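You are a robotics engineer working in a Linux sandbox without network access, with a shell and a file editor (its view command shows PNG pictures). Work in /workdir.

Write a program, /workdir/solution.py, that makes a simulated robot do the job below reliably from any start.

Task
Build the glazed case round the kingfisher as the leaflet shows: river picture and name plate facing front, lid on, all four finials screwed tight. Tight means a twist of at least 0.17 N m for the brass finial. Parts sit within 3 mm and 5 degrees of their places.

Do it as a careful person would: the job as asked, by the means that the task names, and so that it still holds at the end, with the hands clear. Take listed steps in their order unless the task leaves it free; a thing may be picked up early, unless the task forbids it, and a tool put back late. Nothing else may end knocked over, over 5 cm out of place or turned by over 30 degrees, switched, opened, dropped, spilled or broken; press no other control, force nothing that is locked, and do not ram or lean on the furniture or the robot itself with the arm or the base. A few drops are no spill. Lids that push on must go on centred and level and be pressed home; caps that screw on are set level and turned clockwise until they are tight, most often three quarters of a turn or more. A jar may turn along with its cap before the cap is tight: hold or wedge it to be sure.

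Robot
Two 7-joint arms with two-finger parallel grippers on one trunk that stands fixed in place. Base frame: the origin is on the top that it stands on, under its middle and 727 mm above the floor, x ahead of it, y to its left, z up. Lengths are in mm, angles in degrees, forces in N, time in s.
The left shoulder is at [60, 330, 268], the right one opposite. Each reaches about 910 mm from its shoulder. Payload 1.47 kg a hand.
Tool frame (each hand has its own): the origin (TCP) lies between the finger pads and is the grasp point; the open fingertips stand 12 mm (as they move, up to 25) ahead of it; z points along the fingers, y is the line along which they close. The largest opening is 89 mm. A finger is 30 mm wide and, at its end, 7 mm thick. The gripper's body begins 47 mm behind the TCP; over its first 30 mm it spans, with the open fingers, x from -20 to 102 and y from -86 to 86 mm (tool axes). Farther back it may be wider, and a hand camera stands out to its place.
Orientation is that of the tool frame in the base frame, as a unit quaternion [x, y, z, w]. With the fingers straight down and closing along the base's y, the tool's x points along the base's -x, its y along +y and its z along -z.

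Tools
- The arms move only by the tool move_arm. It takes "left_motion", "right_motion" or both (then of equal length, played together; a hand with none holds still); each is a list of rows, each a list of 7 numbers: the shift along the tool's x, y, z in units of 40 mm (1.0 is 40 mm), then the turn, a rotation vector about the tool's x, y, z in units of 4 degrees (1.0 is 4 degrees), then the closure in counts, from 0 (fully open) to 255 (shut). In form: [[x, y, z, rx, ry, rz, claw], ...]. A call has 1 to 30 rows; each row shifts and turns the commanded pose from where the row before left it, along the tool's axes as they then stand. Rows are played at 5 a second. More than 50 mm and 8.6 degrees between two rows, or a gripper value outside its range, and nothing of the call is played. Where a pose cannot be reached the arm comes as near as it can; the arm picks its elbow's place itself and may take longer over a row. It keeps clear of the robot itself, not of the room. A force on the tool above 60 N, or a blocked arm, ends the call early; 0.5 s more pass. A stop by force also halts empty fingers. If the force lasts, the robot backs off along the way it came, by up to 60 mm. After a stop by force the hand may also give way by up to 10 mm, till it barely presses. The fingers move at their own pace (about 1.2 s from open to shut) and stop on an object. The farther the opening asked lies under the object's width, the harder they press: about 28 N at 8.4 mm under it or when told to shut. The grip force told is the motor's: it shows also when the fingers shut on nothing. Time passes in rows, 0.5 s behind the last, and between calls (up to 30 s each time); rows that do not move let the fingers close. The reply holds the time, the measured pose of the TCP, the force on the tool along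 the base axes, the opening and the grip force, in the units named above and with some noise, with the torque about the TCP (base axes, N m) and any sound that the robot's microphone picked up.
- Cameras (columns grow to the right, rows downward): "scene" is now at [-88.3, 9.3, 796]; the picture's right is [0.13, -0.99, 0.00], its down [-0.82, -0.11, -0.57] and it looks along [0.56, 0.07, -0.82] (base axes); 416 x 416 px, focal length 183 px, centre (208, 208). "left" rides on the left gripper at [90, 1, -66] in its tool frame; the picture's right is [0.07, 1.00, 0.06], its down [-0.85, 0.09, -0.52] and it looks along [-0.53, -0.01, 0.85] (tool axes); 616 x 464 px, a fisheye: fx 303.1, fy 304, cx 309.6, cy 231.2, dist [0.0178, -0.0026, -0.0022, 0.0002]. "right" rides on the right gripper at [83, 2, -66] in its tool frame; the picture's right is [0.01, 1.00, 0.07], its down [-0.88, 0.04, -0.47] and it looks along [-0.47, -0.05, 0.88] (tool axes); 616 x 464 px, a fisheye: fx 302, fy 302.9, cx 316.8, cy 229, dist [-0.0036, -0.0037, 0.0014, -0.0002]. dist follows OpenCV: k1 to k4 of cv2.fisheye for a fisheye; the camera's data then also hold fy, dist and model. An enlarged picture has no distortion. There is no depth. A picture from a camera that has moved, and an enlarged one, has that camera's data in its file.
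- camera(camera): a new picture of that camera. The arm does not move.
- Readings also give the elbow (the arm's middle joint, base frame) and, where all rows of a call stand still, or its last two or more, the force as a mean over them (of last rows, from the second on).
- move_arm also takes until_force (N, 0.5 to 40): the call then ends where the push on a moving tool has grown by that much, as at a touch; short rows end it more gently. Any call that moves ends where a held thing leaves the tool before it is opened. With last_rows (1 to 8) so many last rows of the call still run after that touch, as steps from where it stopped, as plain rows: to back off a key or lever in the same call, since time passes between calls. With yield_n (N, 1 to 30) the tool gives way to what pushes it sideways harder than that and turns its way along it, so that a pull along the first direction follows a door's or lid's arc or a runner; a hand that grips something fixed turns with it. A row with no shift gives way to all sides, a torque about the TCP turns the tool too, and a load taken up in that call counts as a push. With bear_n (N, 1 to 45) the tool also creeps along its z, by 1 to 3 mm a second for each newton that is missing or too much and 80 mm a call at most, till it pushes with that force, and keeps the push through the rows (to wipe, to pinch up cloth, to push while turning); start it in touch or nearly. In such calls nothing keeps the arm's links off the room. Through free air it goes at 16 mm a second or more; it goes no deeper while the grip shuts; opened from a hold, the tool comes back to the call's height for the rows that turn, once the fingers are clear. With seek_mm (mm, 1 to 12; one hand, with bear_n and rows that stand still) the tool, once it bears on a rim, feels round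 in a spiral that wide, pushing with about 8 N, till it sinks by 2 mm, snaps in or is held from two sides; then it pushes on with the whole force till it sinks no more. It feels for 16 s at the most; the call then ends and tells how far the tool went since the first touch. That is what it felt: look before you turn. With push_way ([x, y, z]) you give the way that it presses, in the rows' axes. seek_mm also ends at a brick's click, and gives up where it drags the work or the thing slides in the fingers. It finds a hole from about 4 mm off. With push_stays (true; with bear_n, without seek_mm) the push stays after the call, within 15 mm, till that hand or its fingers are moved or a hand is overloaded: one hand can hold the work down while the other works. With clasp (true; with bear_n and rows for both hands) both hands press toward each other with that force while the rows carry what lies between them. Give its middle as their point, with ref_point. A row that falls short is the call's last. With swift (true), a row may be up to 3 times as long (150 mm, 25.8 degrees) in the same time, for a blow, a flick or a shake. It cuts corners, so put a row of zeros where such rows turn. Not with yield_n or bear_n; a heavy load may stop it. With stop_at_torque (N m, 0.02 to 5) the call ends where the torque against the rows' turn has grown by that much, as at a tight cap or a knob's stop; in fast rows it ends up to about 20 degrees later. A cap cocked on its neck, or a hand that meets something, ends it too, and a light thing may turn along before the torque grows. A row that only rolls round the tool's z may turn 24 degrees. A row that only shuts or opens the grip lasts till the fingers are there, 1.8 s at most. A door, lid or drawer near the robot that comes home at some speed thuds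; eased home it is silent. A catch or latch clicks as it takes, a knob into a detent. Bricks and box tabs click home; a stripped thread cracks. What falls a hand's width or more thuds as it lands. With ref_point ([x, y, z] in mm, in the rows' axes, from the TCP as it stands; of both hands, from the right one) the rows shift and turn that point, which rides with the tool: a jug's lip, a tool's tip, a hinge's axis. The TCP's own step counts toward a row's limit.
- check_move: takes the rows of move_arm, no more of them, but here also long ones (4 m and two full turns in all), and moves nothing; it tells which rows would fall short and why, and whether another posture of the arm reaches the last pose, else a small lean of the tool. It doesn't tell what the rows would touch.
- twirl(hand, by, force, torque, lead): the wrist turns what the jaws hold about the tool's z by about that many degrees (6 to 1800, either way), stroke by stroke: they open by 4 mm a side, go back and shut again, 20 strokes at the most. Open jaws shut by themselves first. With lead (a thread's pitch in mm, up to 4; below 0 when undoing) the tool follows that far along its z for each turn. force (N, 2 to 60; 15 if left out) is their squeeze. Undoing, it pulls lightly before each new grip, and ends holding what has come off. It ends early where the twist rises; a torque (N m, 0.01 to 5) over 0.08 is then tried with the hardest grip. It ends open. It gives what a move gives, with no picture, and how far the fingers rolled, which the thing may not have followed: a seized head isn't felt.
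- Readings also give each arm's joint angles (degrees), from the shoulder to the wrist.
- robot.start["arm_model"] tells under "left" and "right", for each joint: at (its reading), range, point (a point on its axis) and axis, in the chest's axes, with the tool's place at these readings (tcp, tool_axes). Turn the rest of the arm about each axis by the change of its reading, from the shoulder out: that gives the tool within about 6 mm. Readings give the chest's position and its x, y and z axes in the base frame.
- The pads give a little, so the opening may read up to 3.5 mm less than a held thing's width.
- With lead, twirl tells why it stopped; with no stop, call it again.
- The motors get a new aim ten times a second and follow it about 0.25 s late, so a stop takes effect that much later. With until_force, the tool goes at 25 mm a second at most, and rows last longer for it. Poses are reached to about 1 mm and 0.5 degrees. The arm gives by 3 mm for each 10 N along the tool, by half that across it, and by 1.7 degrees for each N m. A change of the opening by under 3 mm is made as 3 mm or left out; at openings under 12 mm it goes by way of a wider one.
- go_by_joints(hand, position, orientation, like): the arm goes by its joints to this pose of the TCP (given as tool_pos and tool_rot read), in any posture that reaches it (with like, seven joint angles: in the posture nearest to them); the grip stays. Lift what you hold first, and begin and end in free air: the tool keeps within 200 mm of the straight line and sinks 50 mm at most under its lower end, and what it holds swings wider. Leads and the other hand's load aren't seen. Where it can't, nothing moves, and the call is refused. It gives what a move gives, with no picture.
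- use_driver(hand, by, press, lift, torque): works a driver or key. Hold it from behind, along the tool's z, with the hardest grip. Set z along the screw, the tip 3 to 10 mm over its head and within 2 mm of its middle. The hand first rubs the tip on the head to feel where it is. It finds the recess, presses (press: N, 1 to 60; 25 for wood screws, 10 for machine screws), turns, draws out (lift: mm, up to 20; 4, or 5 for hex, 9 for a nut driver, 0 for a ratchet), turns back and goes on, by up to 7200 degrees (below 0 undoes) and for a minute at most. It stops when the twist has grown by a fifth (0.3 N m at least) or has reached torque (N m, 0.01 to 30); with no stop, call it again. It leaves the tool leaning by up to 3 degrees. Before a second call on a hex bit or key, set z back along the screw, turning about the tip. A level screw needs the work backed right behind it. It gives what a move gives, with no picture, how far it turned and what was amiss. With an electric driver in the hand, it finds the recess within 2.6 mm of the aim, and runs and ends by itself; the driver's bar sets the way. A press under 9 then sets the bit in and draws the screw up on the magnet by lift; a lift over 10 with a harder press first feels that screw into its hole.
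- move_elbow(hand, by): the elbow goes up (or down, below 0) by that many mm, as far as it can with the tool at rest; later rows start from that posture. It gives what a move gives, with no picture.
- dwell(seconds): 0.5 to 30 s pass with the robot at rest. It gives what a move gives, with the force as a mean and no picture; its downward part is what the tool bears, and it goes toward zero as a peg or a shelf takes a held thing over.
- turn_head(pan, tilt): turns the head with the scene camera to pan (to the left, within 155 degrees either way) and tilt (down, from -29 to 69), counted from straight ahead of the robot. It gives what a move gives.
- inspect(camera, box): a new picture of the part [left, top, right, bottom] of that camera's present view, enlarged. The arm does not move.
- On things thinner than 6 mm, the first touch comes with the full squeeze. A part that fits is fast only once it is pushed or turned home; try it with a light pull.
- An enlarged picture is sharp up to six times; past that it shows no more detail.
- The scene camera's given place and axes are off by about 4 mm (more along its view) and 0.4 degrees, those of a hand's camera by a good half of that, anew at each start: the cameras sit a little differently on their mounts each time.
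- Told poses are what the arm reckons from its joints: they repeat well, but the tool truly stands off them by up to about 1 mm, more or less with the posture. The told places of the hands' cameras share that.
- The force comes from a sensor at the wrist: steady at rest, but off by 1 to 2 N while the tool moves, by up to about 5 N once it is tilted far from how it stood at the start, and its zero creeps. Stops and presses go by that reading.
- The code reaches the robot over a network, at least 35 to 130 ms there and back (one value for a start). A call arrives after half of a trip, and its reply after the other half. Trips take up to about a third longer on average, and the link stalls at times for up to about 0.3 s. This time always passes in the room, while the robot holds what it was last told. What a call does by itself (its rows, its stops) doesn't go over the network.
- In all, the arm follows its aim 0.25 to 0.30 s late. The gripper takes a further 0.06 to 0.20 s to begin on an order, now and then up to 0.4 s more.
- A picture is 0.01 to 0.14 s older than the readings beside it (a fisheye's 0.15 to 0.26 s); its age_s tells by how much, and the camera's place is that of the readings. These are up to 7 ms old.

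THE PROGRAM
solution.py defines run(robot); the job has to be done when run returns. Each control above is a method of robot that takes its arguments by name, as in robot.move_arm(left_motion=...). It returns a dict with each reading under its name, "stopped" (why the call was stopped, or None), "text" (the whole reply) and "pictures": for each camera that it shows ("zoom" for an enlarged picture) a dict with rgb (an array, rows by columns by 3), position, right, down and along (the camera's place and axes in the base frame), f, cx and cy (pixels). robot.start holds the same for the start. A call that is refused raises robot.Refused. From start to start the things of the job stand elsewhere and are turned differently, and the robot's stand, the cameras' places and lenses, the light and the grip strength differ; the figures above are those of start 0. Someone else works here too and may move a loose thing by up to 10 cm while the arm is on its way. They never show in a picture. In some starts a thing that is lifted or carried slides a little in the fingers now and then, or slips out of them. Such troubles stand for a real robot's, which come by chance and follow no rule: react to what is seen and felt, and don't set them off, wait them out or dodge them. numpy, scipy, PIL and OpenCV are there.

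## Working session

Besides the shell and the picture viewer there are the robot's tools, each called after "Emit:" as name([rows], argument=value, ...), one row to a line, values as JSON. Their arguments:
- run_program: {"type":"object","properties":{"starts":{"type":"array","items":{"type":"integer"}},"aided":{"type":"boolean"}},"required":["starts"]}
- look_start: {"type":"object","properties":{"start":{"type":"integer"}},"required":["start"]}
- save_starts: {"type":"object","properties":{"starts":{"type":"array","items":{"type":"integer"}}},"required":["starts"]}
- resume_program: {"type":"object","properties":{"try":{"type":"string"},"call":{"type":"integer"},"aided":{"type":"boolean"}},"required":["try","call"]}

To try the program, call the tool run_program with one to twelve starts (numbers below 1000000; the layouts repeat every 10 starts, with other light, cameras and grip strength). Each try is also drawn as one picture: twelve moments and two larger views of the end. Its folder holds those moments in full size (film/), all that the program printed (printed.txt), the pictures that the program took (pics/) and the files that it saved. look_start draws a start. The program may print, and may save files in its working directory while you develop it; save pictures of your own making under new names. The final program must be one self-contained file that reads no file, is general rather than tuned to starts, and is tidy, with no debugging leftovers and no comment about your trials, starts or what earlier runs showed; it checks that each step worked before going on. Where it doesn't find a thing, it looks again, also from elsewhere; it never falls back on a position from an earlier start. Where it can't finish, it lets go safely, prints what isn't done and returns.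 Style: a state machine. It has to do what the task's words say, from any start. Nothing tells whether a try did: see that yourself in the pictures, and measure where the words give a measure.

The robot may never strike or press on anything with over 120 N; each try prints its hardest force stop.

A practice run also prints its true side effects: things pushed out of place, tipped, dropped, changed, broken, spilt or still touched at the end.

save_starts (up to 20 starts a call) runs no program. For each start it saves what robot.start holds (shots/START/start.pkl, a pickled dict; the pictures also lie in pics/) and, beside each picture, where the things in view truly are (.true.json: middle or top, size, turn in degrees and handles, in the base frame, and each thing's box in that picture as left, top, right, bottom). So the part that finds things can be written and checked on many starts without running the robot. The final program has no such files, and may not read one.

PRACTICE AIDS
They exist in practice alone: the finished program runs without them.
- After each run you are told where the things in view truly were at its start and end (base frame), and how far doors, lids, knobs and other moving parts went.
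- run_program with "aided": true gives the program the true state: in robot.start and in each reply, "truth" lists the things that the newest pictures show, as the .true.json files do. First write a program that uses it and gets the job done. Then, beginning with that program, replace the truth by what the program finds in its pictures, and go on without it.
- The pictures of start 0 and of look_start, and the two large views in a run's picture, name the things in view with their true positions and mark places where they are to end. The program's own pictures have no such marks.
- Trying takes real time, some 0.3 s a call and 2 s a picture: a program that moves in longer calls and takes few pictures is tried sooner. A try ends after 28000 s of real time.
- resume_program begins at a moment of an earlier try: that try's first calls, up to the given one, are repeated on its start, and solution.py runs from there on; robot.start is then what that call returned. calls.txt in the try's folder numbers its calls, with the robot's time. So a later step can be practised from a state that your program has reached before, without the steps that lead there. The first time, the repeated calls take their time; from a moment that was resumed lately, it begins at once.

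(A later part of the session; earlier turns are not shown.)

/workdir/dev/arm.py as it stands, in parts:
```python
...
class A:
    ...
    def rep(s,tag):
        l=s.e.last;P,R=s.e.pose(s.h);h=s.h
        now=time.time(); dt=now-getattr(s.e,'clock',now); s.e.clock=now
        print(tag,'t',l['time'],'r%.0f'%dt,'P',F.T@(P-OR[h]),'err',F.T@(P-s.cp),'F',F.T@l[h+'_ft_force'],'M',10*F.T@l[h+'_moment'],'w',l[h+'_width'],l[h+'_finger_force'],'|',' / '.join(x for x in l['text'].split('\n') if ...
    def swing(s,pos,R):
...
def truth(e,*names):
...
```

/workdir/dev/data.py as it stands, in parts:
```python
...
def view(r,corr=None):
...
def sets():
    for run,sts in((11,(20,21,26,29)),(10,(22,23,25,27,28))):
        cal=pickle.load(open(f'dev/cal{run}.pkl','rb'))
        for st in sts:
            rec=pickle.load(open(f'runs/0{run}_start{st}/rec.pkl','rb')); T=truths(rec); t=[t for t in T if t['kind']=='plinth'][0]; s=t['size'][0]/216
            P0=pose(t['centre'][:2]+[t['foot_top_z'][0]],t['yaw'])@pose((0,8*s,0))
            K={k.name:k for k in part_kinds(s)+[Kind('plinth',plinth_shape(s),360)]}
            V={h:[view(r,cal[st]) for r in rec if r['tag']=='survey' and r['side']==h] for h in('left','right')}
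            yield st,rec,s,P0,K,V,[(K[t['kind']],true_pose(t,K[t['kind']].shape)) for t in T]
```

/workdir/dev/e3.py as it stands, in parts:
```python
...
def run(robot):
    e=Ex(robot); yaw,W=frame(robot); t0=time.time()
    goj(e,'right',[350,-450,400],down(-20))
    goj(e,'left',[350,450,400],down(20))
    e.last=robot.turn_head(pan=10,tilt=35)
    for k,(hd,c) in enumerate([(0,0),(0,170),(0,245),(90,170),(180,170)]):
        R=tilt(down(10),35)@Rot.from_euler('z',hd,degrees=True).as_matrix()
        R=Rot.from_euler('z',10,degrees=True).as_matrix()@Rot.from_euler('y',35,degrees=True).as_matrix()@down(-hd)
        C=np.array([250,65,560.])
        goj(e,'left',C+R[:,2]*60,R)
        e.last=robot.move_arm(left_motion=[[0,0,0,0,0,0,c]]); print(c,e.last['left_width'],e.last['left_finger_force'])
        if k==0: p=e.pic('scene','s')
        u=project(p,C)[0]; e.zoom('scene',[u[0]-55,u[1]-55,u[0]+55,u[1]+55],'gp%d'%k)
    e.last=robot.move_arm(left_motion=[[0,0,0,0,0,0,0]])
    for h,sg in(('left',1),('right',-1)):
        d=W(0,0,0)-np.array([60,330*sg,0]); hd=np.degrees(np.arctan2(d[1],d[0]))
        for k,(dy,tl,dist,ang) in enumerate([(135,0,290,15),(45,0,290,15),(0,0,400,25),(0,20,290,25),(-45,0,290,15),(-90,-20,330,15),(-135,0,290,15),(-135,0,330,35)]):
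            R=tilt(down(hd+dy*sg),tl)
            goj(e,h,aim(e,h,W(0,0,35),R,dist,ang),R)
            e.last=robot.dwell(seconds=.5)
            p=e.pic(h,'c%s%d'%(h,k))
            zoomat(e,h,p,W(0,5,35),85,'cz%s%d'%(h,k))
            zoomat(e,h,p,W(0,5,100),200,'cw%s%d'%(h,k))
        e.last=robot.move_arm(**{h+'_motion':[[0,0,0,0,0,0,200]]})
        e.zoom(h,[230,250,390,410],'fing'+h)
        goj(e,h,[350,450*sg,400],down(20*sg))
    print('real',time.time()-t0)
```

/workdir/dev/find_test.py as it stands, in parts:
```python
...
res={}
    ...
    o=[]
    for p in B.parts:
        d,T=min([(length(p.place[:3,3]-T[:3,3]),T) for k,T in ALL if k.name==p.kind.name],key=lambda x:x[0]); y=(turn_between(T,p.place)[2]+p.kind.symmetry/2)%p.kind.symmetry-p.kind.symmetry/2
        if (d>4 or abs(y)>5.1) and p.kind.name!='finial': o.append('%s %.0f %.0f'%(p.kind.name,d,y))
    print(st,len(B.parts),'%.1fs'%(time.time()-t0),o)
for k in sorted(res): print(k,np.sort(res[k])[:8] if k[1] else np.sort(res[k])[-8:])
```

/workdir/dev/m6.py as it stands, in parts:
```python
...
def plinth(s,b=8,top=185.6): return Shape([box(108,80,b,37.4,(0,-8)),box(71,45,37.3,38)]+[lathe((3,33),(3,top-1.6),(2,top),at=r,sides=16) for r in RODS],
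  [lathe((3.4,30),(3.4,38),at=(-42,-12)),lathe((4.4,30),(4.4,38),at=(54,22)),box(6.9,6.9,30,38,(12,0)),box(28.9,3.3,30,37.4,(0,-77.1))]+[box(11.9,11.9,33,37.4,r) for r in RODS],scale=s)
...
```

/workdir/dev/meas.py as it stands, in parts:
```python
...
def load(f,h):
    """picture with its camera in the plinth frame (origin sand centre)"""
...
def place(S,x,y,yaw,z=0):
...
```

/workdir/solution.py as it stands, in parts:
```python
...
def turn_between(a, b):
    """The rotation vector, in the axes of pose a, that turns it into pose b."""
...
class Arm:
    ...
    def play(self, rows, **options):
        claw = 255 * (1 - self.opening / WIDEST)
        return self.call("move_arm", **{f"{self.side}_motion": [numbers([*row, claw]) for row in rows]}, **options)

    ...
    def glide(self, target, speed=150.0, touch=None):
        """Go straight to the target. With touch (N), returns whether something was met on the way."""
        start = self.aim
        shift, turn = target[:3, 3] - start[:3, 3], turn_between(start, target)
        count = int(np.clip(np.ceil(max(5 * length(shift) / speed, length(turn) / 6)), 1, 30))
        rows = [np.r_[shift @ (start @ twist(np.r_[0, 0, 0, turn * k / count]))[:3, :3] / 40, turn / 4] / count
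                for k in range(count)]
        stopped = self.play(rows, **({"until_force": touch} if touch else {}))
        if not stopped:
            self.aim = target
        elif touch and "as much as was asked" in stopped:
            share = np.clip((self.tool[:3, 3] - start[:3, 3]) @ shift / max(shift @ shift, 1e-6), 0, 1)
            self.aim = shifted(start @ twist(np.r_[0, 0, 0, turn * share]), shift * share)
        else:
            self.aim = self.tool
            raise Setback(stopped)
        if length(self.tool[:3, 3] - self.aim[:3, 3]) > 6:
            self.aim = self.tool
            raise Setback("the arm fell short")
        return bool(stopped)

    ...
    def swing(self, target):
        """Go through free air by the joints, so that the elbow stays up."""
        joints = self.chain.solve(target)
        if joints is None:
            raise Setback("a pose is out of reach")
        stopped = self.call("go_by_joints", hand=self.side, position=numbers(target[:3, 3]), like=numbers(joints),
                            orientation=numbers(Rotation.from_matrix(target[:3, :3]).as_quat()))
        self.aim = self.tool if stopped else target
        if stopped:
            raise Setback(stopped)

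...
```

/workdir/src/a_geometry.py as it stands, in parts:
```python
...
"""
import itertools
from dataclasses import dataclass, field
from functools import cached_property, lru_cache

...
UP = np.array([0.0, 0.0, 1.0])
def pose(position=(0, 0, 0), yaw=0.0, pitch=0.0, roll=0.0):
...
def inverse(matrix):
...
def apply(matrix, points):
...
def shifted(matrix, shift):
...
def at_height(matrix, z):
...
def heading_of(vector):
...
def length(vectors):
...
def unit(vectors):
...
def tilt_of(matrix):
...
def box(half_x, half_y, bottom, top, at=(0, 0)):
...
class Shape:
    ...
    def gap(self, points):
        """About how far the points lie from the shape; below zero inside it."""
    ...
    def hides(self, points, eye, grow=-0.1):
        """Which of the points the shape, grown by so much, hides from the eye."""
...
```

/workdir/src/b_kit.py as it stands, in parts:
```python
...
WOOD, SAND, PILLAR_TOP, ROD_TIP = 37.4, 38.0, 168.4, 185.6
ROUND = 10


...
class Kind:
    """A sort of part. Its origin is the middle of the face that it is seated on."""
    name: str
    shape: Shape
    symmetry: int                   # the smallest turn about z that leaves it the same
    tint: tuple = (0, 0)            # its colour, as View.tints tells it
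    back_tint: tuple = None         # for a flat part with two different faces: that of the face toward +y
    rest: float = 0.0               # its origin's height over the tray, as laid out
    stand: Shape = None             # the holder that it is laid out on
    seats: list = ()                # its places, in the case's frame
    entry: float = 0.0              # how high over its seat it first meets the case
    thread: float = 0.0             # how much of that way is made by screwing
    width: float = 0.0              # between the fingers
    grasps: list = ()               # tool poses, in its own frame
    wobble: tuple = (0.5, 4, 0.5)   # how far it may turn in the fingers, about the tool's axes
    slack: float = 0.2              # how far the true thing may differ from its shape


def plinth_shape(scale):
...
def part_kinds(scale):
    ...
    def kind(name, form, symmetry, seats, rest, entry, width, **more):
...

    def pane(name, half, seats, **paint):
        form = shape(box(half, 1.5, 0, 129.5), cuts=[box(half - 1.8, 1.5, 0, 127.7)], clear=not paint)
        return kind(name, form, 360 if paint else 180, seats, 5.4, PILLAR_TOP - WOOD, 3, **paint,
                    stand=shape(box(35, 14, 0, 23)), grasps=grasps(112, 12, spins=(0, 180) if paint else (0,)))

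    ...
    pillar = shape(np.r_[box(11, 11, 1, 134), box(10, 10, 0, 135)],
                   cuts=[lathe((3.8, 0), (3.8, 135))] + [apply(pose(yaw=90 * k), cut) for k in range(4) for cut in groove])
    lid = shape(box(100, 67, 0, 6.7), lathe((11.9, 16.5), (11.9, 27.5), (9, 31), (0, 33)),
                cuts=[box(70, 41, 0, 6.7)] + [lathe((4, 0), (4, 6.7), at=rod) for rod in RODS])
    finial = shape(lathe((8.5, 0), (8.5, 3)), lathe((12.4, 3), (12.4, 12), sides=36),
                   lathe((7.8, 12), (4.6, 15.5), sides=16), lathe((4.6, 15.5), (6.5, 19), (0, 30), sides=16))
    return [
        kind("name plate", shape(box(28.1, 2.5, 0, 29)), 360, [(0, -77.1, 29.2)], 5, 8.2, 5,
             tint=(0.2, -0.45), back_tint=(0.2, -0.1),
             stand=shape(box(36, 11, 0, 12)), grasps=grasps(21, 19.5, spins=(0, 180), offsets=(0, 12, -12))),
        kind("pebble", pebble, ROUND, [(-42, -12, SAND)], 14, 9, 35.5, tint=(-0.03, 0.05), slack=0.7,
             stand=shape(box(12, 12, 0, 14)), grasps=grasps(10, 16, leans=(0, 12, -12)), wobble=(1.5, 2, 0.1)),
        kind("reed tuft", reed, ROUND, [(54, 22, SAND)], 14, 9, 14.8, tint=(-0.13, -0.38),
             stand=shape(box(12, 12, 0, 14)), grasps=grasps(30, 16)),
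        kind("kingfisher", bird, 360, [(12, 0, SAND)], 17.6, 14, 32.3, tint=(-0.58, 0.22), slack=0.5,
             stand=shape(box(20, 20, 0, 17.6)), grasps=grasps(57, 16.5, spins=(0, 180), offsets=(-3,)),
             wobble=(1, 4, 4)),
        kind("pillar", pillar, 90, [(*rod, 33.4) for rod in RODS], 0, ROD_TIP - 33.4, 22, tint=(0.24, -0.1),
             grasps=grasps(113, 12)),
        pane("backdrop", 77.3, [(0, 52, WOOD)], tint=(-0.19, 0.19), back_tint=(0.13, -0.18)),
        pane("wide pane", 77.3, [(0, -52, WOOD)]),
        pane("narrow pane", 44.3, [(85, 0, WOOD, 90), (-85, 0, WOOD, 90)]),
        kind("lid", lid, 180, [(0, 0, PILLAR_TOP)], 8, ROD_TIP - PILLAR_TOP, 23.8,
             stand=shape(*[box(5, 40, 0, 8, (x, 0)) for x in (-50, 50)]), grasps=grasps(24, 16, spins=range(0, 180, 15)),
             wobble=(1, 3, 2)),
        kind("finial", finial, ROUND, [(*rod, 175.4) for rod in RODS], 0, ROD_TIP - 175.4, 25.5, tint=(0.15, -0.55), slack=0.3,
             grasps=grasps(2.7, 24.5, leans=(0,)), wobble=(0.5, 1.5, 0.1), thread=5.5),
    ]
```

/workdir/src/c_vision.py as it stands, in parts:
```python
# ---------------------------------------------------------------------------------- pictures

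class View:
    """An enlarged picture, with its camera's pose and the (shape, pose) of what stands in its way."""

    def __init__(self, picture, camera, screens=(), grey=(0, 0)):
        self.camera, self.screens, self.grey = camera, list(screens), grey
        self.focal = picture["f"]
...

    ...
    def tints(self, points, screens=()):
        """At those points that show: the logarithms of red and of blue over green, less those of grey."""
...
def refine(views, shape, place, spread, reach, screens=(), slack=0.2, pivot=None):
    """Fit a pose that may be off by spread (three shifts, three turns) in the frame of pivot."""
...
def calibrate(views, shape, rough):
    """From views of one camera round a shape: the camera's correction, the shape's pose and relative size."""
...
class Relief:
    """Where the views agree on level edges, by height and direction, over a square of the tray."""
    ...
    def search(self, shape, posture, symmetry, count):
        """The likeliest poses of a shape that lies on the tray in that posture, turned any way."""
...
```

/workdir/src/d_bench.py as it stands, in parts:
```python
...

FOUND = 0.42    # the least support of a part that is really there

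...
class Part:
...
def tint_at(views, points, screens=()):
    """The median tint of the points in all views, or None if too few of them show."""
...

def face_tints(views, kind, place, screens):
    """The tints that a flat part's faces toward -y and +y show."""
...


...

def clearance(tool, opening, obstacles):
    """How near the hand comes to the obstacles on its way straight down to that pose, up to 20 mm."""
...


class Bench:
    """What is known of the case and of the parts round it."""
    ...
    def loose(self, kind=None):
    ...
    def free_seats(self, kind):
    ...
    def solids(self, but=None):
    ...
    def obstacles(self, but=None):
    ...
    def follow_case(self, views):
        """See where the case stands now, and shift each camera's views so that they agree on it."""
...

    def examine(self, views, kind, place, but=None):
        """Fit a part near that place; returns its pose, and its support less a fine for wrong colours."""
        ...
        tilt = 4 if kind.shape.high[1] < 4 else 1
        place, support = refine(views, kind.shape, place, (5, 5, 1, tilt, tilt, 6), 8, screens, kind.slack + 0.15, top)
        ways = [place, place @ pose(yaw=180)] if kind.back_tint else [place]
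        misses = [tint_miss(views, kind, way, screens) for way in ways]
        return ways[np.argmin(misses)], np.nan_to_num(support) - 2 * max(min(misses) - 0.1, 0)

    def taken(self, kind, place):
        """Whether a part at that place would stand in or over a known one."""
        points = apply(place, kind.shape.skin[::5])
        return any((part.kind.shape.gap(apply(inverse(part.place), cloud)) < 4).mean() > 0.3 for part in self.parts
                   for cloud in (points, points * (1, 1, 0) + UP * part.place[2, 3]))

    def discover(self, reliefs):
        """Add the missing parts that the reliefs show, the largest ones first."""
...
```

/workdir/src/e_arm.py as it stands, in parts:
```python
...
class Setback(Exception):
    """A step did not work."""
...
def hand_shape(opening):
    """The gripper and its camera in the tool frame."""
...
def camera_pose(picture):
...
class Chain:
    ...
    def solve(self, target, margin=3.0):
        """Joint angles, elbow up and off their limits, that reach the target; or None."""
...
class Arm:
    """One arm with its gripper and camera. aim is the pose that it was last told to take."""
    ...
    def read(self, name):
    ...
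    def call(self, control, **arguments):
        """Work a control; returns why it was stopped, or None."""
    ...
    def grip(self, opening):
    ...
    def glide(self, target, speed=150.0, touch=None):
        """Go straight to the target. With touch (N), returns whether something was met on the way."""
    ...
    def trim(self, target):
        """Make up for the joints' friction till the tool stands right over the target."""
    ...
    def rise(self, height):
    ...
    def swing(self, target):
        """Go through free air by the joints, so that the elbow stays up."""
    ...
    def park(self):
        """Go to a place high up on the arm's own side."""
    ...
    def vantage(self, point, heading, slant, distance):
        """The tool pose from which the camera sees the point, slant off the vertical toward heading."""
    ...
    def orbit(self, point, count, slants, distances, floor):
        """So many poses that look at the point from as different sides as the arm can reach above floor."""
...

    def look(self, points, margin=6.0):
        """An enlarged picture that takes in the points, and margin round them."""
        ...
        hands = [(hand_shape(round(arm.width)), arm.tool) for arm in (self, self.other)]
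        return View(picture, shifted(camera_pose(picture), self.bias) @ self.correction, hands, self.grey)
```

```bash
cd /workdir && python - <<'EOF'
s=open('src/b_kit.py').read()
s=s.replace("    tint: tuple = (0, 0)            # its colour, as View.tints tells it\n    back_tint: tuple = None         # for a flat part with two different faces: that of the face toward +y\n","    tints: dict                     # the colours of its body or its faces, as View.tints tells them\n")
s=s.replace('''    def pane(name, half, seats, **paint):
        form = shape(box(half, 1.5, 0, 129.5), cuts=[box(half - 1.8, 1.5, 0, 127.7)], clear=not paint)
        return kind(name, form, 360 if paint else 180, seats, 5.4, PILLAR_TOP - WOOD, 3, **paint,
''','''    def pane(name, half, seats, **paint):
        form = shape(box(half, 1.5, 0, 129.5), cuts=[box(half - 1.8, 1.5, 0, 127.7)], clear=not paint)
        return kind(name, form, 360 if paint else 180, seats, 5.4, PILLAR_TOP - WOOD, 3, tints=paint or dict(top=(-0.1, 0)),
''')
s=s.replace("tint=(0.2, -0.45), back_tint=(0.2, -0.1)","tints=dict(front=(0.2, -0.45), back=(0.2, -0.1))").replace("tint=(-0.19, 0.19), back_tint=(0.13, -0.18)","front=(-0.19, 0.19), back=(0.13, -0.18), top=(0.1, -0.15)")
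import re
s=re.sub(r" tint=(\([^)]*\))",r" tints=dict(body=\1)",s)
s=s.replace("PILLAR_TOP, 23.8,","PILLAR_TOP, 23.8, tints={},")
open('src/b_kit.py','w').write(s)
s=open('src/d_bench.py').read()
i=s.index("def face_tints(");j=s.index("def clearance(")
s=s[:i]+'''def face_tint(view, shape, place, face, screens):
    """The tint of a shape's body, or of its front, back or top where that faces the camera."""
    points = 0.7 * shape.skin + 0.3 * shape.middle
    if face != "body":
        _, side, top = normal = {"front": (0, -1, 0), "back": (0, 1, 0), "top": (0, 0, 1)}[face]
        if unit(apply(inverse(place), view.eye) - shape.middle) @ normal < 0.15:
            return None
        heights = [1] if top else np.linspace(0.6, 0.85, 4)
        points = np.array(list(itertools.product(np.linspace(-0.8, 0.8, 25), [side], heights))) * shape.high
    return tint_at([view], apply(place, points), screens)


def tint_miss(views, kind, place, screens):
    """How far the colours at that place are from those of the kind."""
    pairs = [(face_tint(view, kind.shape, place, face, screens), tint) for face, tint in kind.tints.items() for view in views]
    misses = [length(seen - known) / (1 + 2 * length(known)) for seen, known in pairs if seen is not None]
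    return np.mean(misses) if misses else 0.0


'''+s[j:]
s=s.replace("if kind.back_tint else",'if "front" in kind.tints else').replace("2 * max(min(misses) - 0.1, 0)","3 * max(min(misses) - 0.08, 0)")
s=s.replace('''        return any((part.kind.shape.gap(apply(inverse(part.place), cloud)) < 4).mean() > 0.3 for part in self.parts
                   for cloud in (points, points * (1, 1, 0) + UP * part.place[2, 3]))''','''        return any((shape.gap(apply(inverse(other), cloud)) < 4).mean() > 0.3
                   for shape, other in self.solids() if shape is not kind.stand
                   for cloud in (points, points * (1, 1, 0) + UP * other[2, 3]))''').replace("a known one","a known thing")
open('src/d_bench.py','w').write(s)
s=open('dev/find_test.py').read()
s=s.replace("    o=[]\n","""    o=[]
    for p in B.parts:
        for f in p.kind.tints:
            for v in V['left']+V['right']:
                t=face_tint(v,p.kind.shape,p.place,f,B.solids(p))
                if t is not None: TT.setdefault((p.kind.name,f),[]).append(t)
""").replace("res={}","res={};TT={}")+"for k,r in TT.items(): print(k,len(r),np.median(r,0),np.std(r,0))\n"
open('dev/find_test.py','w').write(s)
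EOF
time python dev/find_test.py
```

```text
Traceback (most recent call last):
  File "/workdir/dev/find_test.py", line 9, in <module>
    for st,rec,s,P0,K,V,ALL in sets():
                               ~~~~^^
  File "<string>", line 18, in sets
TypeError: Kind.__init__() missing 1 required positional argument: 'tints'

real	0m0.433s
user	0m0.549s
sys	0m0.073s
```

```bash
cd /workdir && sed -i "s/plinth_shape(s),360)/plinth_shape(s),360,{})/" dev/data.py && time python dev/find_test.py
```

```text
20 17 9.1s []
21 17 9.2s []
26 17 9.1s []
29 17 9.0s []
22 15 8.8s ['lid 7 0', 'kingfisher 4 -0']
23 17 9.5s []
25 16 8.9s ['pillar 4 2', 'pillar 4 0']
27 17 9.4s ['lid 4 0', 'wide pane 5 1']
28 17 8.9s ['pillar 5 -2', 'pillar 5 -1']
('backdrop', False) [0.09 0.11 0.16 0.17 0.29 0.38 0.39 0.43]
('backdrop', True) [0.68 0.71 0.74 0.75]
('finial', False) [0.75 0.75 0.76 0.76 0.76 0.77 0.79 0.82]
('finial', True) [0.72 0.74 0.74 0.76 0.76 0.77 0.78 0.81]
('kingfisher', False) [-0.31 -0.31 -0.28 -0.26 -0.25 -0.03  0.03  0.24]
('kingfisher', True) [0.19 0.21 0.22 0.25 0.34 0.67 0.68 0.7 ]
('lid', False) [0.37 0.39 0.43 0.43 0.44 0.44 0.46 0.47]
('lid', True) [0.79 0.83 0.9  0.91]
('name plate', False) [0.04 0.05 0.05 0.08 0.1  0.16 0.32 0.51]
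('name plate', True) [0.67 0.7  0.73 0.75]
('narrow pane', False) [0.08 0.09 0.1  0.16 0.2  0.22 0.26 0.33]
('narrow pane', True) [0.58 0.64 0.65 0.68 0.69 0.69 0.74 0.81]
('pebble', False) [0.19 0.2  0.22 0.22 0.23 0.25 0.25 0.27]
('pebble', True) [0.43 0.52 0.63 0.7 ]
('pillar', False) [-0.06 -0.05 -0.04  0.02  0.05  0.11  0.19  0.24]
('pillar', True) [0.64 0.67 0.7  0.72 0.72 0.73 0.74 0.75]
('reed tuft', False) [-0.14 -0.11 -0.07 -0.05  0.01  0.02  0.02  0.18]
('reed tuft', True) [0.23 0.74 0.79 0.81 0.84]
('wide pane', False) [0.25 0.36 0.4  0.45 0.48 0.49 0.55 0.65]
('wide pane', True) [0.66 0.78 0.78 0.84]
('backdrop', 'front') 20 [-0.2   0.17] [0.03 0.02]
('backdrop', 'top') 36 [ 0.06 -0.11] [0.03 0.06]
('wide pane', 'top') 36 [-0.18 -0.03] [0.02 0.03]
('narrow pane', 'top') 72 [-0.17 -0.03] [0.05 0.02]
('pillar', 'body') 144 [ 0.21 -0.08] [0.07 0.06]
('name plate', 'front') 20 [ 0.18 -0.45] [0.03 0.09]
('pebble', 'body') 28 [-0.01  0.02] [0.01 0.01]
('kingfisher', 'body') 36 [-0.55  0.19] [0.08 0.03]
('reed tuft', 'body') 32 [-0.14 -0.46] [0.04 0.08]
('finial', 'body') 144 [ 0.15 -0.46] [0.02 0.12]
('backdrop', 'back') 4 [ 0.11 -0.22] [0.01 0.04]
real	1m22.893s
user	1m22.799s
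sys	0m0.260s
```

```bash
cd /workdir && python - <<'EOF'
s=open('src/b_kit.py').read()
s=s.replace("top=(-0.1, 0)","top=(-0.17, -0.03)").replace("front=(-0.19, 0.19), back=(0.13, -0.18), top=(0.1, -0.15)","front=(-0.2, 0.17), back=(0.12, -0.2), top=(0.06, -0.11)").replace("(0.24, -0.1)","(0.21, -0.08)").replace("(-0.03, 0.05)","(-0.02, 0.03)").replace("(-0.58, 0.22)","(-0.55, 0.2)").replace("(-0.13, -0.38)","(-0.14, -0.44)").replace("(0.15, -0.55)","(0.15, -0.5)")
open('src/b_kit.py','w').write(s)
s=open('src/d_bench.py').read().replace("FOUND = 0.42","FOUND = 0.38")
open('src/d_bench.py','w').write(s)
s=open('src/c_vision.py').read()
s=s.replace('''screens=(), grey=(0, 0)):
        self.camera, self.screens, self.grey = camera, list(screens), grey''','''screens=(), grey=(0, 0), source="scene"):
        self.camera, self.screens, self.grey, self.source = camera, list(screens), grey, source''')
open('src/c_vision.py','w').write(s)
s=open('src/e_arm.py').read().replace("hands, self.grey)","hands, self.grey, self.side)")
s=s.replace('''    def look(self''','''    def tour(self, poses, points):
        """Pictures of the points from those of the poses that the arm gets to."""
        views = []
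        for tool in poses:
            with contextlib.suppress(Setback):
                self.swing(tool)
                views.append(self.look(points))
        self.park()
        return views

    def look(self''')
open('src/e_arm.py','w').write(s)
s=open('src/a_geometry.py').read().replace("import itertools\nfrom dataclasses import dataclass, field\n","import collections\nimport contextlib\nimport itertools\nfrom dataclasses import dataclass\n")
open('src/a_geometry.py','w').write(s)
EOF
cat > src/f_plan.py <<'EOF'

# ---------------------------------------------------------------------------------- planning

TRANSIT = 290.0     # the least height of the TCP over the tray on the way between two places


@dataclass
class Plan:
    """How one part gets to its seat."""
    arm: Arm
    part: Part
    grasp: np.ndarray       # the tool's pose in the part's frame
    seat: np.ndarray        # the part's pose in the case's frame
    home: np.ndarray        # where the part was taken from


def opening_for(kind):
    return kind.width + 12


def lifted(bench, kind, place, grasp):
    """The tool pose right over that place, high enough for the part in hand to pass over the case."""
    tool = place @ grasp
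    hang = tool[2, 3] - apply(place, kind.shape.corners)[:, 2].min()
    return at_height(tool, bench.floor + max(TRANSIT, ROD_TIP * bench.scale + 28 + hang))


def plan_part(bench, arms, parts, seat):
    """Choose among the parts, the arms and the grasps those that leave the hand the most room."""
    kind, plans = parts[0].kind, []
    turns = [pose(yaw=yaw) for yaw in range(0, 360, kind.symmetry)]

    def best_turns(place, grasp, obstacles):
        """For each arm that reaches there: the cost and the best of the part's like poses."""
        options = collections.defaultdict(list)
        for turned in (place @ turn for turn in turns):
            room = clearance(turned @ grasp, opening_for(kind), obstacles)
            for arm in arms if room > 0 else ():
                low, high = (arm.chain.solve(tool, 10) for tool in (turned @ grasp, lifted(bench, kind, turned, grasp)))
                if low is not None and high is not None:
                    strain = abs(low[6]) / 100 + max(60 - high[3], 0) / 4
                    options[arm].append((60 / (room + 1) + strain, turned))
        return {arm: min(found, key=lambda option: option[0]) for arm, found in options.items()}

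    clouds = {part: bench.obstacles(but=part) for part in parts}
    for grasp in kind.grasps:
        puts = best_turns(bench.case @ seat, grasp, clouds[parts[0]])
        for part in parts if puts else ():
            for arm, (cost, place) in best_turns(part.place, grasp, clouds[part]).items():
                if arm in puts:
                    across = arm.sign * (place[1, 3] - bench.case[1, 3]) < 0
                    cost += puts[arm][0] + (180 - tilt_of(grasp)) / 8 + length(grasp[:2, 3]) / 12 + 2 * across
                    plans.append((cost, Plan(arm, part, grasp, inverse(bench.case) @ puts[arm][1], place)))
    if not plans:
        raise Setback(f"no hand can take the {kind.name} to its place")
    return min(plans, key=lambda plan: plan[0])[1]


def plan_watch(arm, part, point):
    """The pose from which an arm best sees the part in the other hand, and the point under it; or None."""
    worker, options = arm.other, []
    bones, back = worker.bones(worker.read("joint angles")), inverse(worker.tool)
    skin = apply(back @ part.place, part.kind.shape.skin[::3])
    for heading, distance in itertools.product(range(50, 171, 10), (340, 400)):
        tool = arm.vantage(point, arm.sign * heading, 76, distance)
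        joints = arm.chain.solve(tool)
        if joints is not None and length(arm.bones(joints)[:, None] - bones).min() > 190:
            eye = apply(back @ tool, arm.mount[:3, 3])
            shown = 1 - hand_shape(round(worker.width)).hides(skin, eye).mean()
            options.append((np.sqrt(shown) * (0.5 + min(abs(unit(eye)[1]), 0.8)) - distance / 4000, tool))
    return max(options, key=lambda option: option[0], default=(0, None))[1]

EOF
cat > src/g_job.py <<'EOF'

# ---------------------------------------------------------------------------------- the job

class Job:
    """A state machine: each state is a method that does one step, checks it and returns the next state."""

    SETBACKS = 5        # allowed for each part

    def __init__(self, robot):
        self.readings = dict(robot.start)
        self.arms = [Arm(robot, side, self.readings) for side in ("left", "right")]
        self.arms[1].other, self.arms[0].other = self.arms
        self.bench = self.plan = None
        self.guesses = self.guess_plinth()
        self.surveys = 0
        self.setbacks = collections.Counter()

    def run(self):
        state = self.wake
        while state:
            try:
                state = state()
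            except Setback as setback:
                print(f"{state.__name__}: {setback}")
                built = sum(part.seat is not None for part in self.bench.parts) if self.bench else -1
                self.setbacks[built] += 1
                state = self.recover if self.setbacks[built] <= self.SETBACKS else self.give_up

    # ------------------------------------------------------------------------------ states

    def wake(self):
        """Get both hands up and out of the way."""
        for arm in self.arms:
            arm.rise(TRANSIT + 30)
            arm.park()
        return self.survey if self.bench else self.find_plinth

    def find_plinth(self):
        """Look at the plinth from all sides, which tells its place and size and each camera's errors."""
        rough, results = next(self.guesses, None), []
        if rough is None:
            return self.give_up
        scale = USUAL_SCALE
        for arm in self.arms:
            shape = plinth_shape(scale)
            poses = arm.orbit(apply(rough, 70 * UP), 7, (0, 22, 42), (250, 400), 235)
            views = arm.tour(poses, apply(rough, shape.corners))
            result = measure_plinth(views, rough, scale)
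            if result is None:
                raise Setback("the plinth is not where the scene camera saw it")
            arm.correction, rough, scale = arm.correction @ result[0], *result[1:]
            beside = np.array(list(itertools.product((-145, -130, 130, 145), range(-60, 100, 10), [0])))
            arm.grey = arm.grey + tint_at(views, apply(rough, beside * scale), [(shape, rough)])
            results.append((rough[:3, 3], rough[:3, 0], scale))
        position, axis, scale = (np.mean(values, axis=0) for values in zip(*results))
        for arm, result in zip(self.arms, results):
            arm.bias = position - result[0]
            arm.aim = shifted(arm.aim, arm.bias)
        self.bench = Bench(pose(position, heading_of(axis)), scale)
        return self.survey

    def survey(self):
        """Look over both ends of the tray, from new places each time, and find all loose parts."""
        bench, reliefs = self.bench, []
        slant, distance = ((22, 370), (12, 420), (30, 400))[self.surveys % 3]
        self.surveys += 1
        for arm, tray in zip(self.arms, sorted(bench.trays, key=lambda tray: -tray[1, 3])):
            poses = arm.orbit(apply(tray, 40 * UP), 4, [slant], [distance], bench.floor + 235)
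            reliefs.append(Relief(arm.tour(poses, apply(tray, box(130, 140, 0, 90))), tray, 190))
        bench.parts = [part for part in bench.parts if part.seat is not None]
        bench.discover([relief for relief in reliefs if relief.views])
        return self.choose

    def choose(self):
        """Plan the leaflet's next step."""
        bench = self.bench
        for kind in bench.kinds:
            for seat in bench.free_seats(kind):
                if not bench.loose(kind):
                    raise Setback(f"no {kind.name} is to be seen")
                self.plan = plan_part(bench, self.arms, bench.loose(kind), seat)
                self.plan.part.place = self.plan.home
                return self.approach
        return self.finish

    def approach(self):
        """Bring the open hand over the part, and see on the way that the part is still there."""
        plan, bench = self.plan, self.bench
        arm, part, kind = plan.arm, plan.part, plan.part.kind
        arm.other.park()
        arm.grip(opening_for(kind))
        arm.swing(at_height(part.place @ plan.grasp, bench.floor + TRANSIT))
        for _ in range(2):
            view = arm.look(apply(part.place, kind.shape.corners), 15)
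            part.place, score = bench.examine([view], kind, part.place, part, (3, 3, 0.4, 0.5, 0.5, 2))
            if score < FOUND:
                raise Setback(f"the {kind.name} is not where it was")
            tool = part.place @ plan.grasp
            above = at_height(tool, apply(part.place, kind.shape.corners)[:, 2].max() + 40)
            arm.glide(above)
        plan.home = part.place
        return self.pick

    def pick(self):
        plan = self.plan
        arm, part, kind = plan.arm, plan.part, plan.part.kind
        if arm.glide(part.place @ plan.grasp, touch=6):
            raise Setback(f"the hand met something on its way to the {kind.name}")
        arm.trim(part.place @ plan.grasp)
        arm.grip(0)
        if not kind.width - 4 < arm.width < kind.width + 3 or not arm.holding:
            arm.grip(opening_for(kind))
            raise Setback(f"the fingers missed the {kind.name}")
        arm.glide(shifted(arm.aim, 25 * part.place[:3, 2]), speed=40)
        return self.carry

    def carry(self):
        """Take the part over its seat, and bring the other hand's camera beside it."""
        plan, bench = self.plan, self.bench
        arm, part = plan.arm, plan.part
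        target = lifted(bench, part.kind, bench.case @ plan.seat, plan.grasp)
        arm.rise(target[2, 3])
        arm.swing(target)
        part.place = arm.tool @ inverse(plan.grasp)
        watch = plan_watch(arm.other, part, at_height(part.place, bench.floor + 225)[:3, 3])
        if watch is not None:
            arm.other.swing(watch)
        return self.align

    def align(self):
        """Measure how the part sits in the hand, and hold it right over its seat."""
        plan, kind = self.plan, self.plan.part.kind
        for height, doubt in ((18, 1.0), (5, 0.4)):
            self.gauge(doubt)
            plan.arm.glide(self.seated_tool(kind.entry + height))
        return self.insert

    def insert(self):
        """Lower the part by touch; where it meets a rim, try again a little to the side."""
        plan = self.plan
        arm, kind = plan.arm, plan.part.kind
        for x, y in ((0, 0), (1, 0), (-1, 0), (0, 1.2), (0, -1.2), (2, 0), (-2, 0)):
            side = arm.aim[:3, :2] @ (x, y) * (1, 1, 0)
            above = shifted(self.seated_tool(kind.entry + 4), side)
            arm.glide(above)
            arm.trim(above)
            inside = max(kind.entry - 14, kind.thread - 3)
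            arm.glide(at_height(arm.aim, self.seated_tool(inside)[2, 3]), speed=12, touch=4)
            if self.height() < kind.entry - min(0.5 * (kind.entry - kind.thread), 7):
                break
            arm.rise(above[2, 3])
        else:
            raise Setback(f"the {kind.name} does not find its way in")
        for force in (8, 16):
            if self.height() > kind.thread + 0.5:
                arm.glide(at_height(arm.aim, self.seated_tool(kind.thread - 3)[2, 3]), touch=force)
        if self.height() > kind.thread + 1.5:
            raise Setback(f"the {kind.name} sticks {self.height():.0f} mm over its seat")
        return self.screw if kind.thread else self.release

    def screw(self):
        """Turn the finial till it is tight."""
        arm = self.plan.arm
        for _ in range(5):
            arm.opening = opening_for(self.plan.part.kind)
            stopped = arm.call("twirl", hand=arm.side, by=720, lead=1.0, torque=TIGHT, force=20)
            arm.aim, arm.opening = arm.tool, arm.width
            if stopped and "torque asked for" in stopped:
                return self.release
        raise Setback("the finial does not get tight")

    def release(self):
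        plan = self.plan
        plan.arm.grip(opening_for(plan.part.kind))
        plan.part.place = self.bench.case @ plan.seat
        plan.arm.glide(shifted(plan.arm.aim, 20 * UP), speed=50)
        plan.arm.rise(self.bench.floor + TRANSIT)
        return self.verify

    def verify(self):
        """See that the part sits where it belongs."""
        plan, bench = self.plan, self.bench
        part, kind = plan.part, plan.part.kind
        views = self.look_on()
        seat = bench.case @ plan.seat
        part.place, support = refine(views, kind.shape, seat, (1.5, 1.5, 3, 1, 1, 2), 5, bench.solids(part), kind.slack)
        miss = length(part.place[:3, 3] - seat[:3, 3])
        if support < 0.8 * FOUND or miss > 3 or tilt_of(part.place) > 5:
            raise Setback(f"the {kind.name} does not sit in its place")
        part.seat = plan.seat
        return self.choose

    def finish(self):
        for arm in self.arms:
            arm.park()
        print("The case is built and all four finials are tight.")

    def recover(self):
        """Back off; go on with the part if it is still in the hand, else look for all parts anew."""
        if self.plan:
            arm = self.plan.arm
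            arm.glide(shifted(arm.aim, 20 * UP), speed=40)
            if arm.holding:
                return self.carry
        return self.wake

    def give_up(self):
        """Put back what a hand holds, get clear and tell what is left to do."""
        with contextlib.suppress(Setback):
            if self.plan and self.plan.arm.holding:
                self.put_back()
        with contextlib.suppress(Setback):
            self.wake()
        kinds = self.bench.kinds if self.bench else ()
        left = [f"{kind.name} x {len(self.bench.free_seats(kind))}" for kind in kinds if self.bench.free_seats(kind)]
        print("Not done:", ", ".join(left) or "the plinth was not found")

    # ------------------------------------------------------------------------------ helpers

    def guess_plinth(self):
        """Poses where the scene camera sees something like the plinth, turning the head when they run out."""
        arm = self.arms[0]
        for pan in (0, 35, -35):
            arm.call("turn_head", pan=pan, tilt=55)
            arm.call("inspect", camera="scene", box=[133, 133, 283, 283])
            picture = self.readings["pictures"]["zoom"]
            view = View(picture, camera_pose(picture))
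            middle = view.eye - view.camera[:3, 2] * view.eye[2] / view.camera[2, 2]
            yield from Relief([view], pose(middle), 350, 3).search(plinth_shape(USUAL_SCALE), pose(), 360, 2)

    def seated_tool(self, height):
        """The tool pose that holds the part so high over its seat."""
        return shifted(self.bench.case @ self.plan.seat @ self.plan.grasp, height * UP)

    def height(self):
        """How high over its seat the part in hand is."""
        return self.plan.arm.tool[2, 3] - self.seated_tool(0)[2, 3]

    def look_on(self):
        """Views of the part and the case from both hands, made to agree on the case."""
        bench, arm, part = self.bench, self.plan.arm, self.plan.part
        corners = apply(part.place, part.kind.shape.corners)
        scene = np.r_[corners, apply(bench.case, bench.plinth.corners)]
        views = [arm.look(scene), arm.other.look(scene), arm.other.look(corners, 20)]
        bench.follow_case(views)
        return views

    def gauge(self, doubt):
        """Measure where the part sits in the hand."""
        plan, bench = self.plan, self.bench
        arm, part, kind = plan.arm, plan.part, plan.part.kind
        if not arm.holding:
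            raise Setback(f"the {kind.name} slipped out of the fingers")
        part.place = arm.tool @ inverse(plan.grasp)
        views = self.look_on()
        for size in (doubt, 3.0):
            spread = np.array([4 * size, 0.8, 4 * size, *kind.wobble]) * (1, 1, 1, 1, size, 1)
            place, support = refine(views, kind.shape, part.place, spread, 10 * size, bench.solids(part), kind.slack,
                                    arm.tool @ pose(12 * UP))
            if support > FOUND:
                part.place, plan.grasp = place, inverse(place) @ arm.tool
                return
        raise Setback(f"the {kind.name} cannot be made out in the hand")

    def put_back(self):
        plan, arm = self.plan, self.plan.arm
        target = lifted(self.bench, plan.part.kind, plan.home, plan.grasp)
        arm.other.park()
        arm.rise(target[2, 3])
        arm.swing(target)
        arm.glide(shifted(plan.home @ plan.grasp, 30 * UP))
        arm.glide(shifted(plan.home @ plan.grasp, -2 * UP), touch=4)
        arm.grip(opening_for(plan.part.kind))


def run(robot):
    Job(robot).run()
EOF
python - <<'EOF'
s=open('/workdir/src/b_kit.py').read()
s=s.replace("ROUND = 10\n","ROUND = 10          # the step in which turns of a round part are tried\nUSUAL_SCALE = 0.95\nTIGHT = 0.21        # N m\n")
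open('/workdir/src/b_kit.py','w').write(s)
s=open('/workdir/src/d_bench.py').read()
s=s.replace('''def clearance(''','''def measure_plinth(views, rough, scale):
    """From views of one camera round the plinth: the camera's correction, the plinth's pose and its scale."""
    guesses = Relief(views, rough, 170, 2).search(plinth_shape(scale), pose(), 360, 1) if views else ()
    if not guesses:
        return None
    fits = [(*refine(views, plinth_shape(size), guesses[0], (5, 5, 10, 0.1, 0.1, 2), 10, slack=1.5), size)
            for size in scale * np.linspace(0.92, 1.08, 7)]
    case, _, scale = max(fits, key=lambda fit: fit[1])
    for _ in range(2):
        result = calibrate(views, plinth_shape(scale), case)
        if result is None:
            return None
        correction, case, scale = *result[:2], scale * result[2]
    return correction, case, scale


def clearance(''')
s=s.replace('''    def examine(self, views, kind, place, but=None):''','''    def examine(self, views, kind, place, but=None, spread=None):''').replace("(5, 5, 1, tilt, tilt, 6), 8,","spread or (5, 5, 1, tilt, tilt, 6), 8,")
open('/workdir/src/d_bench.py','w').write(s)
EOF
cat > dev/t.py <<'EOF'
exec(open('dev/data.py').read())
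for st,rec,s,P0,K,V,ALL in sets():
    if st not in(20,21,26,29): break
    for h in('left','right'):
        t0=time.time(); r=measure_plinth([view(r) for r in rec if r['tag']=='cal' and r['side']==h],shifted(P0,(12,-10,9))@pose(yaw=2),.95)
        print(st,r[1][:3,3]-P0[:3,3],round(r[2],4),round(s,4),round(time.time()-t0,1))
EOF
python dev/t.py
```

```text
20 [-0.31  0.33  1.57] 0.9313 0.9306 3.9
20 [-0.93  0.49  0.91] 0.9343 0.9306 3.8
21 [ 0.99 -0.12 -0.24] 0.9572 0.9583 3.6
21 [ 0.48  0.45 -0.54] 0.9567 0.9583 3.7
26 [-0.73  0.47  1.44] 0.9272 0.9306 3.8
26 [ 0.59 -0.1   0.81] 0.9284 0.9306 3.7
29 [-0.04  0.16 -0.2 ] 0.93 0.9306 3.7
29 [-0.65 -0.79  0.65] 0.9269 0.9306 3.7
```

```bash
cd /workdir && cat > dev/hook.py <<'EOF'

# ======== development harness
import pickle,time,traceback,builtins
np.set_printoptions(precision=1,suppress=True,linewidth=200)
class H: job=None; views=[]; fits=[]; t0=time.time(); calls=0; state=''; f=None; snaps=[]; truth={}
def log(*a):
    builtins.print(*a,file=H.f,flush=True)
def print(*a): builtins.print(*a); log('!!',*a)
def sname(sh):
    b=H.job.bench
    if b:
        if sh is b.plinth: return 'plinth'
        for k in b.kinds:
            if sh is k.shape: return k.name
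            if sh is k.stand: return 'stand '+k.name
    return getattr(sh,'hand',None)
_hs=hand_shape
def hand_shape(o):
    s=_hs(o); s.hand=o; return s
_call=Arm.call
def call(self,control,**kw):
    H.calls+=1
    try: r=_call(self,control,**kw)
    finally:
        if control in('move_arm','twirl') or (control=='go_by_joints' and self.readings.get('stopped')):
            b=H.job.bench; T=self.tool; p=T[:3,3] if b is None else apply(inverse(b.case),T[:3,3])
            t=self.readings['text']; extra=' | '.join(l for l in t.split('\n') if l.startswith(('stopped','fingers rolled','sound','heard','note')))
            log('    #%d %s %s P'%(H.calls,self.side[0],control[:4]),p,'F',self.read('ft_force'),'w',self.width,kw.get('until_force',''),extra.replace('the force on the tool changed by as much as was asked; the commanded pose now lies on the row\'s line, as far along as the tool got','touch')[:260])
        T=self.readings.get('truth')
        for t in (T['things'] if isinstance(T,dict) else T) or []:
            k=(t['name'],tuple(np.round(t['centre'])),t.get('tilt'))
            if k not in H.truth: H.truth[k]=(H.calls,t)
    return r
Arm.call=call
_look=Arm.look
def look(self,*a,**k):
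    v=_look(self,*a,**k); p=self.readings['pictures']['zoom']; v.id=len(H.views)
    H.views.append(dict(jpg=cv2.imencode('.jpg',np.asarray(p['rgb'])[...,::-1],[1,96,cv2.IMWRITE_JPEG_SAMPLING_FACTOR,cv2.IMWRITE_JPEG_SAMPLING_FACTOR_444])[1],f=p['f'],cx=p['cx'],cy=p['cy'],camera=v.camera,grey=v.grey,source=v.source,screens=[(sname(s),P) for s,P in v.screens],call=H.calls,state=H.state,truth=self.readings.get('truth')))
    return v
Arm.look=look
_refine=refine
def refine(views,shape,place,spread,reach,screens=(),slack=.2,pivot=None):
    Q,q=_refine(views,shape,place,spread,reach,screens,slack,pivot); n=sname(shape)
    if n and H.state not in('survey','find_plinth'):
        H.fits.append(dict(views=[(v.id,v.camera) for v in views],name=n,place=place,spread=spread,reach=reach,screens=[(sname(s),P) for s,P in screens],slack=slack,pivot=pivot,Q=Q,q=q,state=H.state))
        F=pose(apply(place,shape.middle),heading_of(H.job.bench.case[:,0])) if pivot is None else pivot; D=inverse(F)@Q@inverse(place)@F
        log('  fit%d %s v%s q %.2f'%(len(H.fits)-1,n,[v.id for v in views],q),D[:3,3],turn_between(pose(),D))
    return Q,q
def wrap(name):
    f=getattr(Job,name)
    def g(self):
        H.state=name; p=self.plan
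        log('%s %s #%d t %.0f real %.0f'%(name.upper(),p.part.kind.name if p and name!='choose' else '',H.calls,self.readings['time'],time.time()-H.t0))
        if self.bench and name in('choose','recover','screw','insert'):
            b=self.bench; H.snaps.append(dict(state=name,call=H.calls,case=b.case,scale=b.scale,trays=b.trays,parts=[(q.kind.name,q.place,q.seat) for q in b.parts],stands=[(sname(s),P) for s,P in b.stands],
                arms=[(a.bias,a.correction,a.grey,a.aim,a.opening) for a in self.arms],plan=p and p.part in b.parts and (p.arm.side,b.parts.index(p.part),p.grasp,p.seat,p.home)))
        if name=='screw' and not SCREW: p.seat=shifted(p.seat,UP*p.part.kind.thread*.999); p.part.kind.seats[[length((s-p.seat)[:2,3])<1 for s in p.part.kind.seats].index(True)]=p.seat; return self.release
        r=f(self); p=self.plan
        if name=='find_plinth' and self.bench: log('  scale %.4f'%self.bench.scale,self.bench.case[:3,3],[a.bias for a in self.arms],[np.round(a.grey,2).tolist() for a in self.arms])
        if name=='survey': log('  ',[(q.kind.name[:3],*np.round(apply(inverse(self.bench.case),q.place[:3,3])[:2]).astype(int).tolist()) for q in self.bench.loose()])
        if name=='choose' and r==self.approach: log('  plan',p.arm.side,p.part.kind.name,'lean %.0f'%(180-tilt_of(p.grasp)),'room %.1f %.1f'%tuple(clearance(P@p.grasp,opening_for(p.part.kind),self.bench.obstacles(p.part)) for P in(p.home,self.bench.case@p.seat)),p.seat[:3,3])
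        if name=='insert': log('  height %.1f'%self.height())
        return r
    g.__name__=name; setattr(Job,name,g)
for n in 'wake find_plinth survey choose approach pick carry align insert screw release verify finish recover give_up'.split(): wrap(n)
def run(robot):
    H.f=open('log.txt','w'); H.views=[];H.fits=[];H.snaps=[];H.truth={};H.calls=0;H.t0=time.time()
    try:
        H.job=Job(robot); H.job.run()
    except Exception: print(traceback.format_exc()[-900:])
    finally:
        pickle.dump(dict(views=H.views,fits=H.fits,snaps=H.snaps,truth=list(H.truth.values()),scale=H.job.bench and H.job.bench.scale,start={k:v for k,v in robot.start.items()}),open('rec.pkl','wb'))
        print('sim %.0f real %.0f'%(H.job.readings['time'],time.time()-H.t0))
EOF
cat > mk.sh <<'EOF'
#!/bin/bash
# mk.sh dev0 | dev1 | final
cat src/*.py > solution.py
[ "$1" = final ] || { echo "SCREW=${1#dev}" >> solution.py; cat dev/hook.py >> solution.py; }
python -c "import solution"
EOF
chmod +x mk.sh; ./mk.sh dev0; cat > dev/t.py <<'EOF'
exec(open('dev/data.py').read())
st0=pickle.load(open(glob.glob('shots/*/start.pkl')[0],'rb'))
J=Job(type('R',(),dict(start=st0)))
for st,rec,s,P0,K,V,ALL in sets():
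    B=Bench(P0,s); KK={k.name:k for k in B.kinds}
    for k,P in ALL:
        if k.name in KK:
            B.parts.append(Part(KK[k.name],P))
            if k.stand: B.stands.append((KK[k.name].stand,pose((*P[:2,3],B.floor),heading_of(P0[:,0]))))
    o=[];t0=time.time()
    for k in B.kinds:
        for seat in k.seats:
            if not B.loose(k): continue
            try: p=plan_part(B,J.arms,B.loose(k),seat)
            except Setback as e: o.append('FAIL '+k.name); continue
            a=p.arm; T=lifted(B,k,B.case@p.seat,p.grasp); J.readings.update({a.side+'_tool_pos':T[:3,3],a.side+'_tool_rot':Rotation.from_matrix(T[:3,:3]).as_quat(),a.side+'_joint angles':a.chain.solve(T),a.side+'_width':k.width}); p.part.place=T@inverse(p.grasp)
            w=plan_watch(a.other,p.part,at_height(p.part.place,225)[:3,3])
            o.append('%s %s%.0f %.0f/%.0f%s'%(k.name[:3],p.arm.side[0],180-tilt_of(p.grasp),*[clearance(P@p.grasp,opening_for(k),B.obstacles(p.part)) for P in(p.home,B.case@p.seat)],' NOWATCH' if w is None else ''))
            p.part.seat=p.seat; p.part.place=B.case@p.seat
    print(st,'%.0fs'%(time.time()-t0),', '.join(o))
EOF
python dev/t.py
```

```text
20 11s nam r0 8/7, peb l12 9/1, ree l12 17/10, kin l0 20/20, pil r12 11/12, pil l0 16/13, pil r0 11/14, pil r0 20/13, bac r0 20/17, wid r0 19/17, nar l0 20/11, nar r0 20/20, lid l0 18/20, fin l0 20/3, fin l0 20/3
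21 11s nam l0 8/7, peb l12 3/1, ree l12 17/11, kin l0 20/20, pil r0 16/12, pil r0 17/14, pil r0 20/14, pil r0 20/14, bac r0 20/18, wid r0 18/18, nar r12 20/11, nar l0 20/20, lid l0 19/20, fin l0 13/4, fin l0 12/4
26 10s nam l0 8/7, peb l12 8/1, ree l12 17/10, kin l0 20/20, pil r0 19/11, pil r0 20/13, pil r0 14/13, pil r0 20/13, bac r0 15/17, wid r0 20/16, nar l0 20/11, nar l0 20/20, lid l0 17/20, fin l0 16/3, fin l0 4/3
29 13s FAIL name plate, peb l0 11/3, ree l12 16/10, kin l0 20/20, pil l0 20/12, pil l0 18/13, pil r0 20/14, pil r0 20/13, bac r12 20/16, wid l0 20/17, nar l0 20/11, nar r0 20/20, lid l0 18/20, fin l0 20/3, FAIL finial, FAIL finial, FAIL finial
22 12s nam r0 8/7, FAIL pebble, ree l12 15/10, kin l12 20/20, pil r12 15/13, pil r12 16/13, pil r0 14/13, pil r0 20/14, bac r0 18/17, wid r0 20/17, nar l0 20/12, nar r0 20/20, lid l0 18/20, fin l0 18/3, fin l0 8/3
23 11s nam l0 9/7, peb l12 8/1, ree l12 17/11, kin l0 20/20, pil r0 20/12, pil r0 20/14, pil r0 17/14, pil r0 20/14, bac r0 17/18, wid r0 20/18, nar l0 20/11, nar l0 20/20, lid l0 20/19, fin l0 20/4, fin l0 3/4
25 10s nam l0 9/7, peb l0 11/3, ree l12 17/10, kin l0 20/20, pil r0 13/11, pil r0 16/13, pil r0 20/14, pil r0 20/13, bac r0 17/16, wid r0 20/16, nar l0 20/11, nar l0 20/20, lid l0 18/20, fin l0 12/3, fin l0 20/3
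27 11s nam l0 8/7, peb l12 11/1, ree l12 16/10, kin l0 20/20, pil r0 15/12, pil r0 20/13, pil l0 14/14, pil r0 20/13, bac r0 14/16, wid r0 20/16, nar r12 20/11, nar l0 20/19, lid l0 18/20, fin l0 20/3, fin l0 20/3
28 10s nam l0 8/7, peb l12 9/1, ree l12 16/10, kin l0 20/19, pil r0 20/11, pil r0 20/13, pil r0 20/13, pil r0 20/13, bac r0 18/16, wid r0 20/16, nar r12 20/10, nar l0 20/19, lid l0 17/20, fin l0 20/3, fin l0 2/3
```

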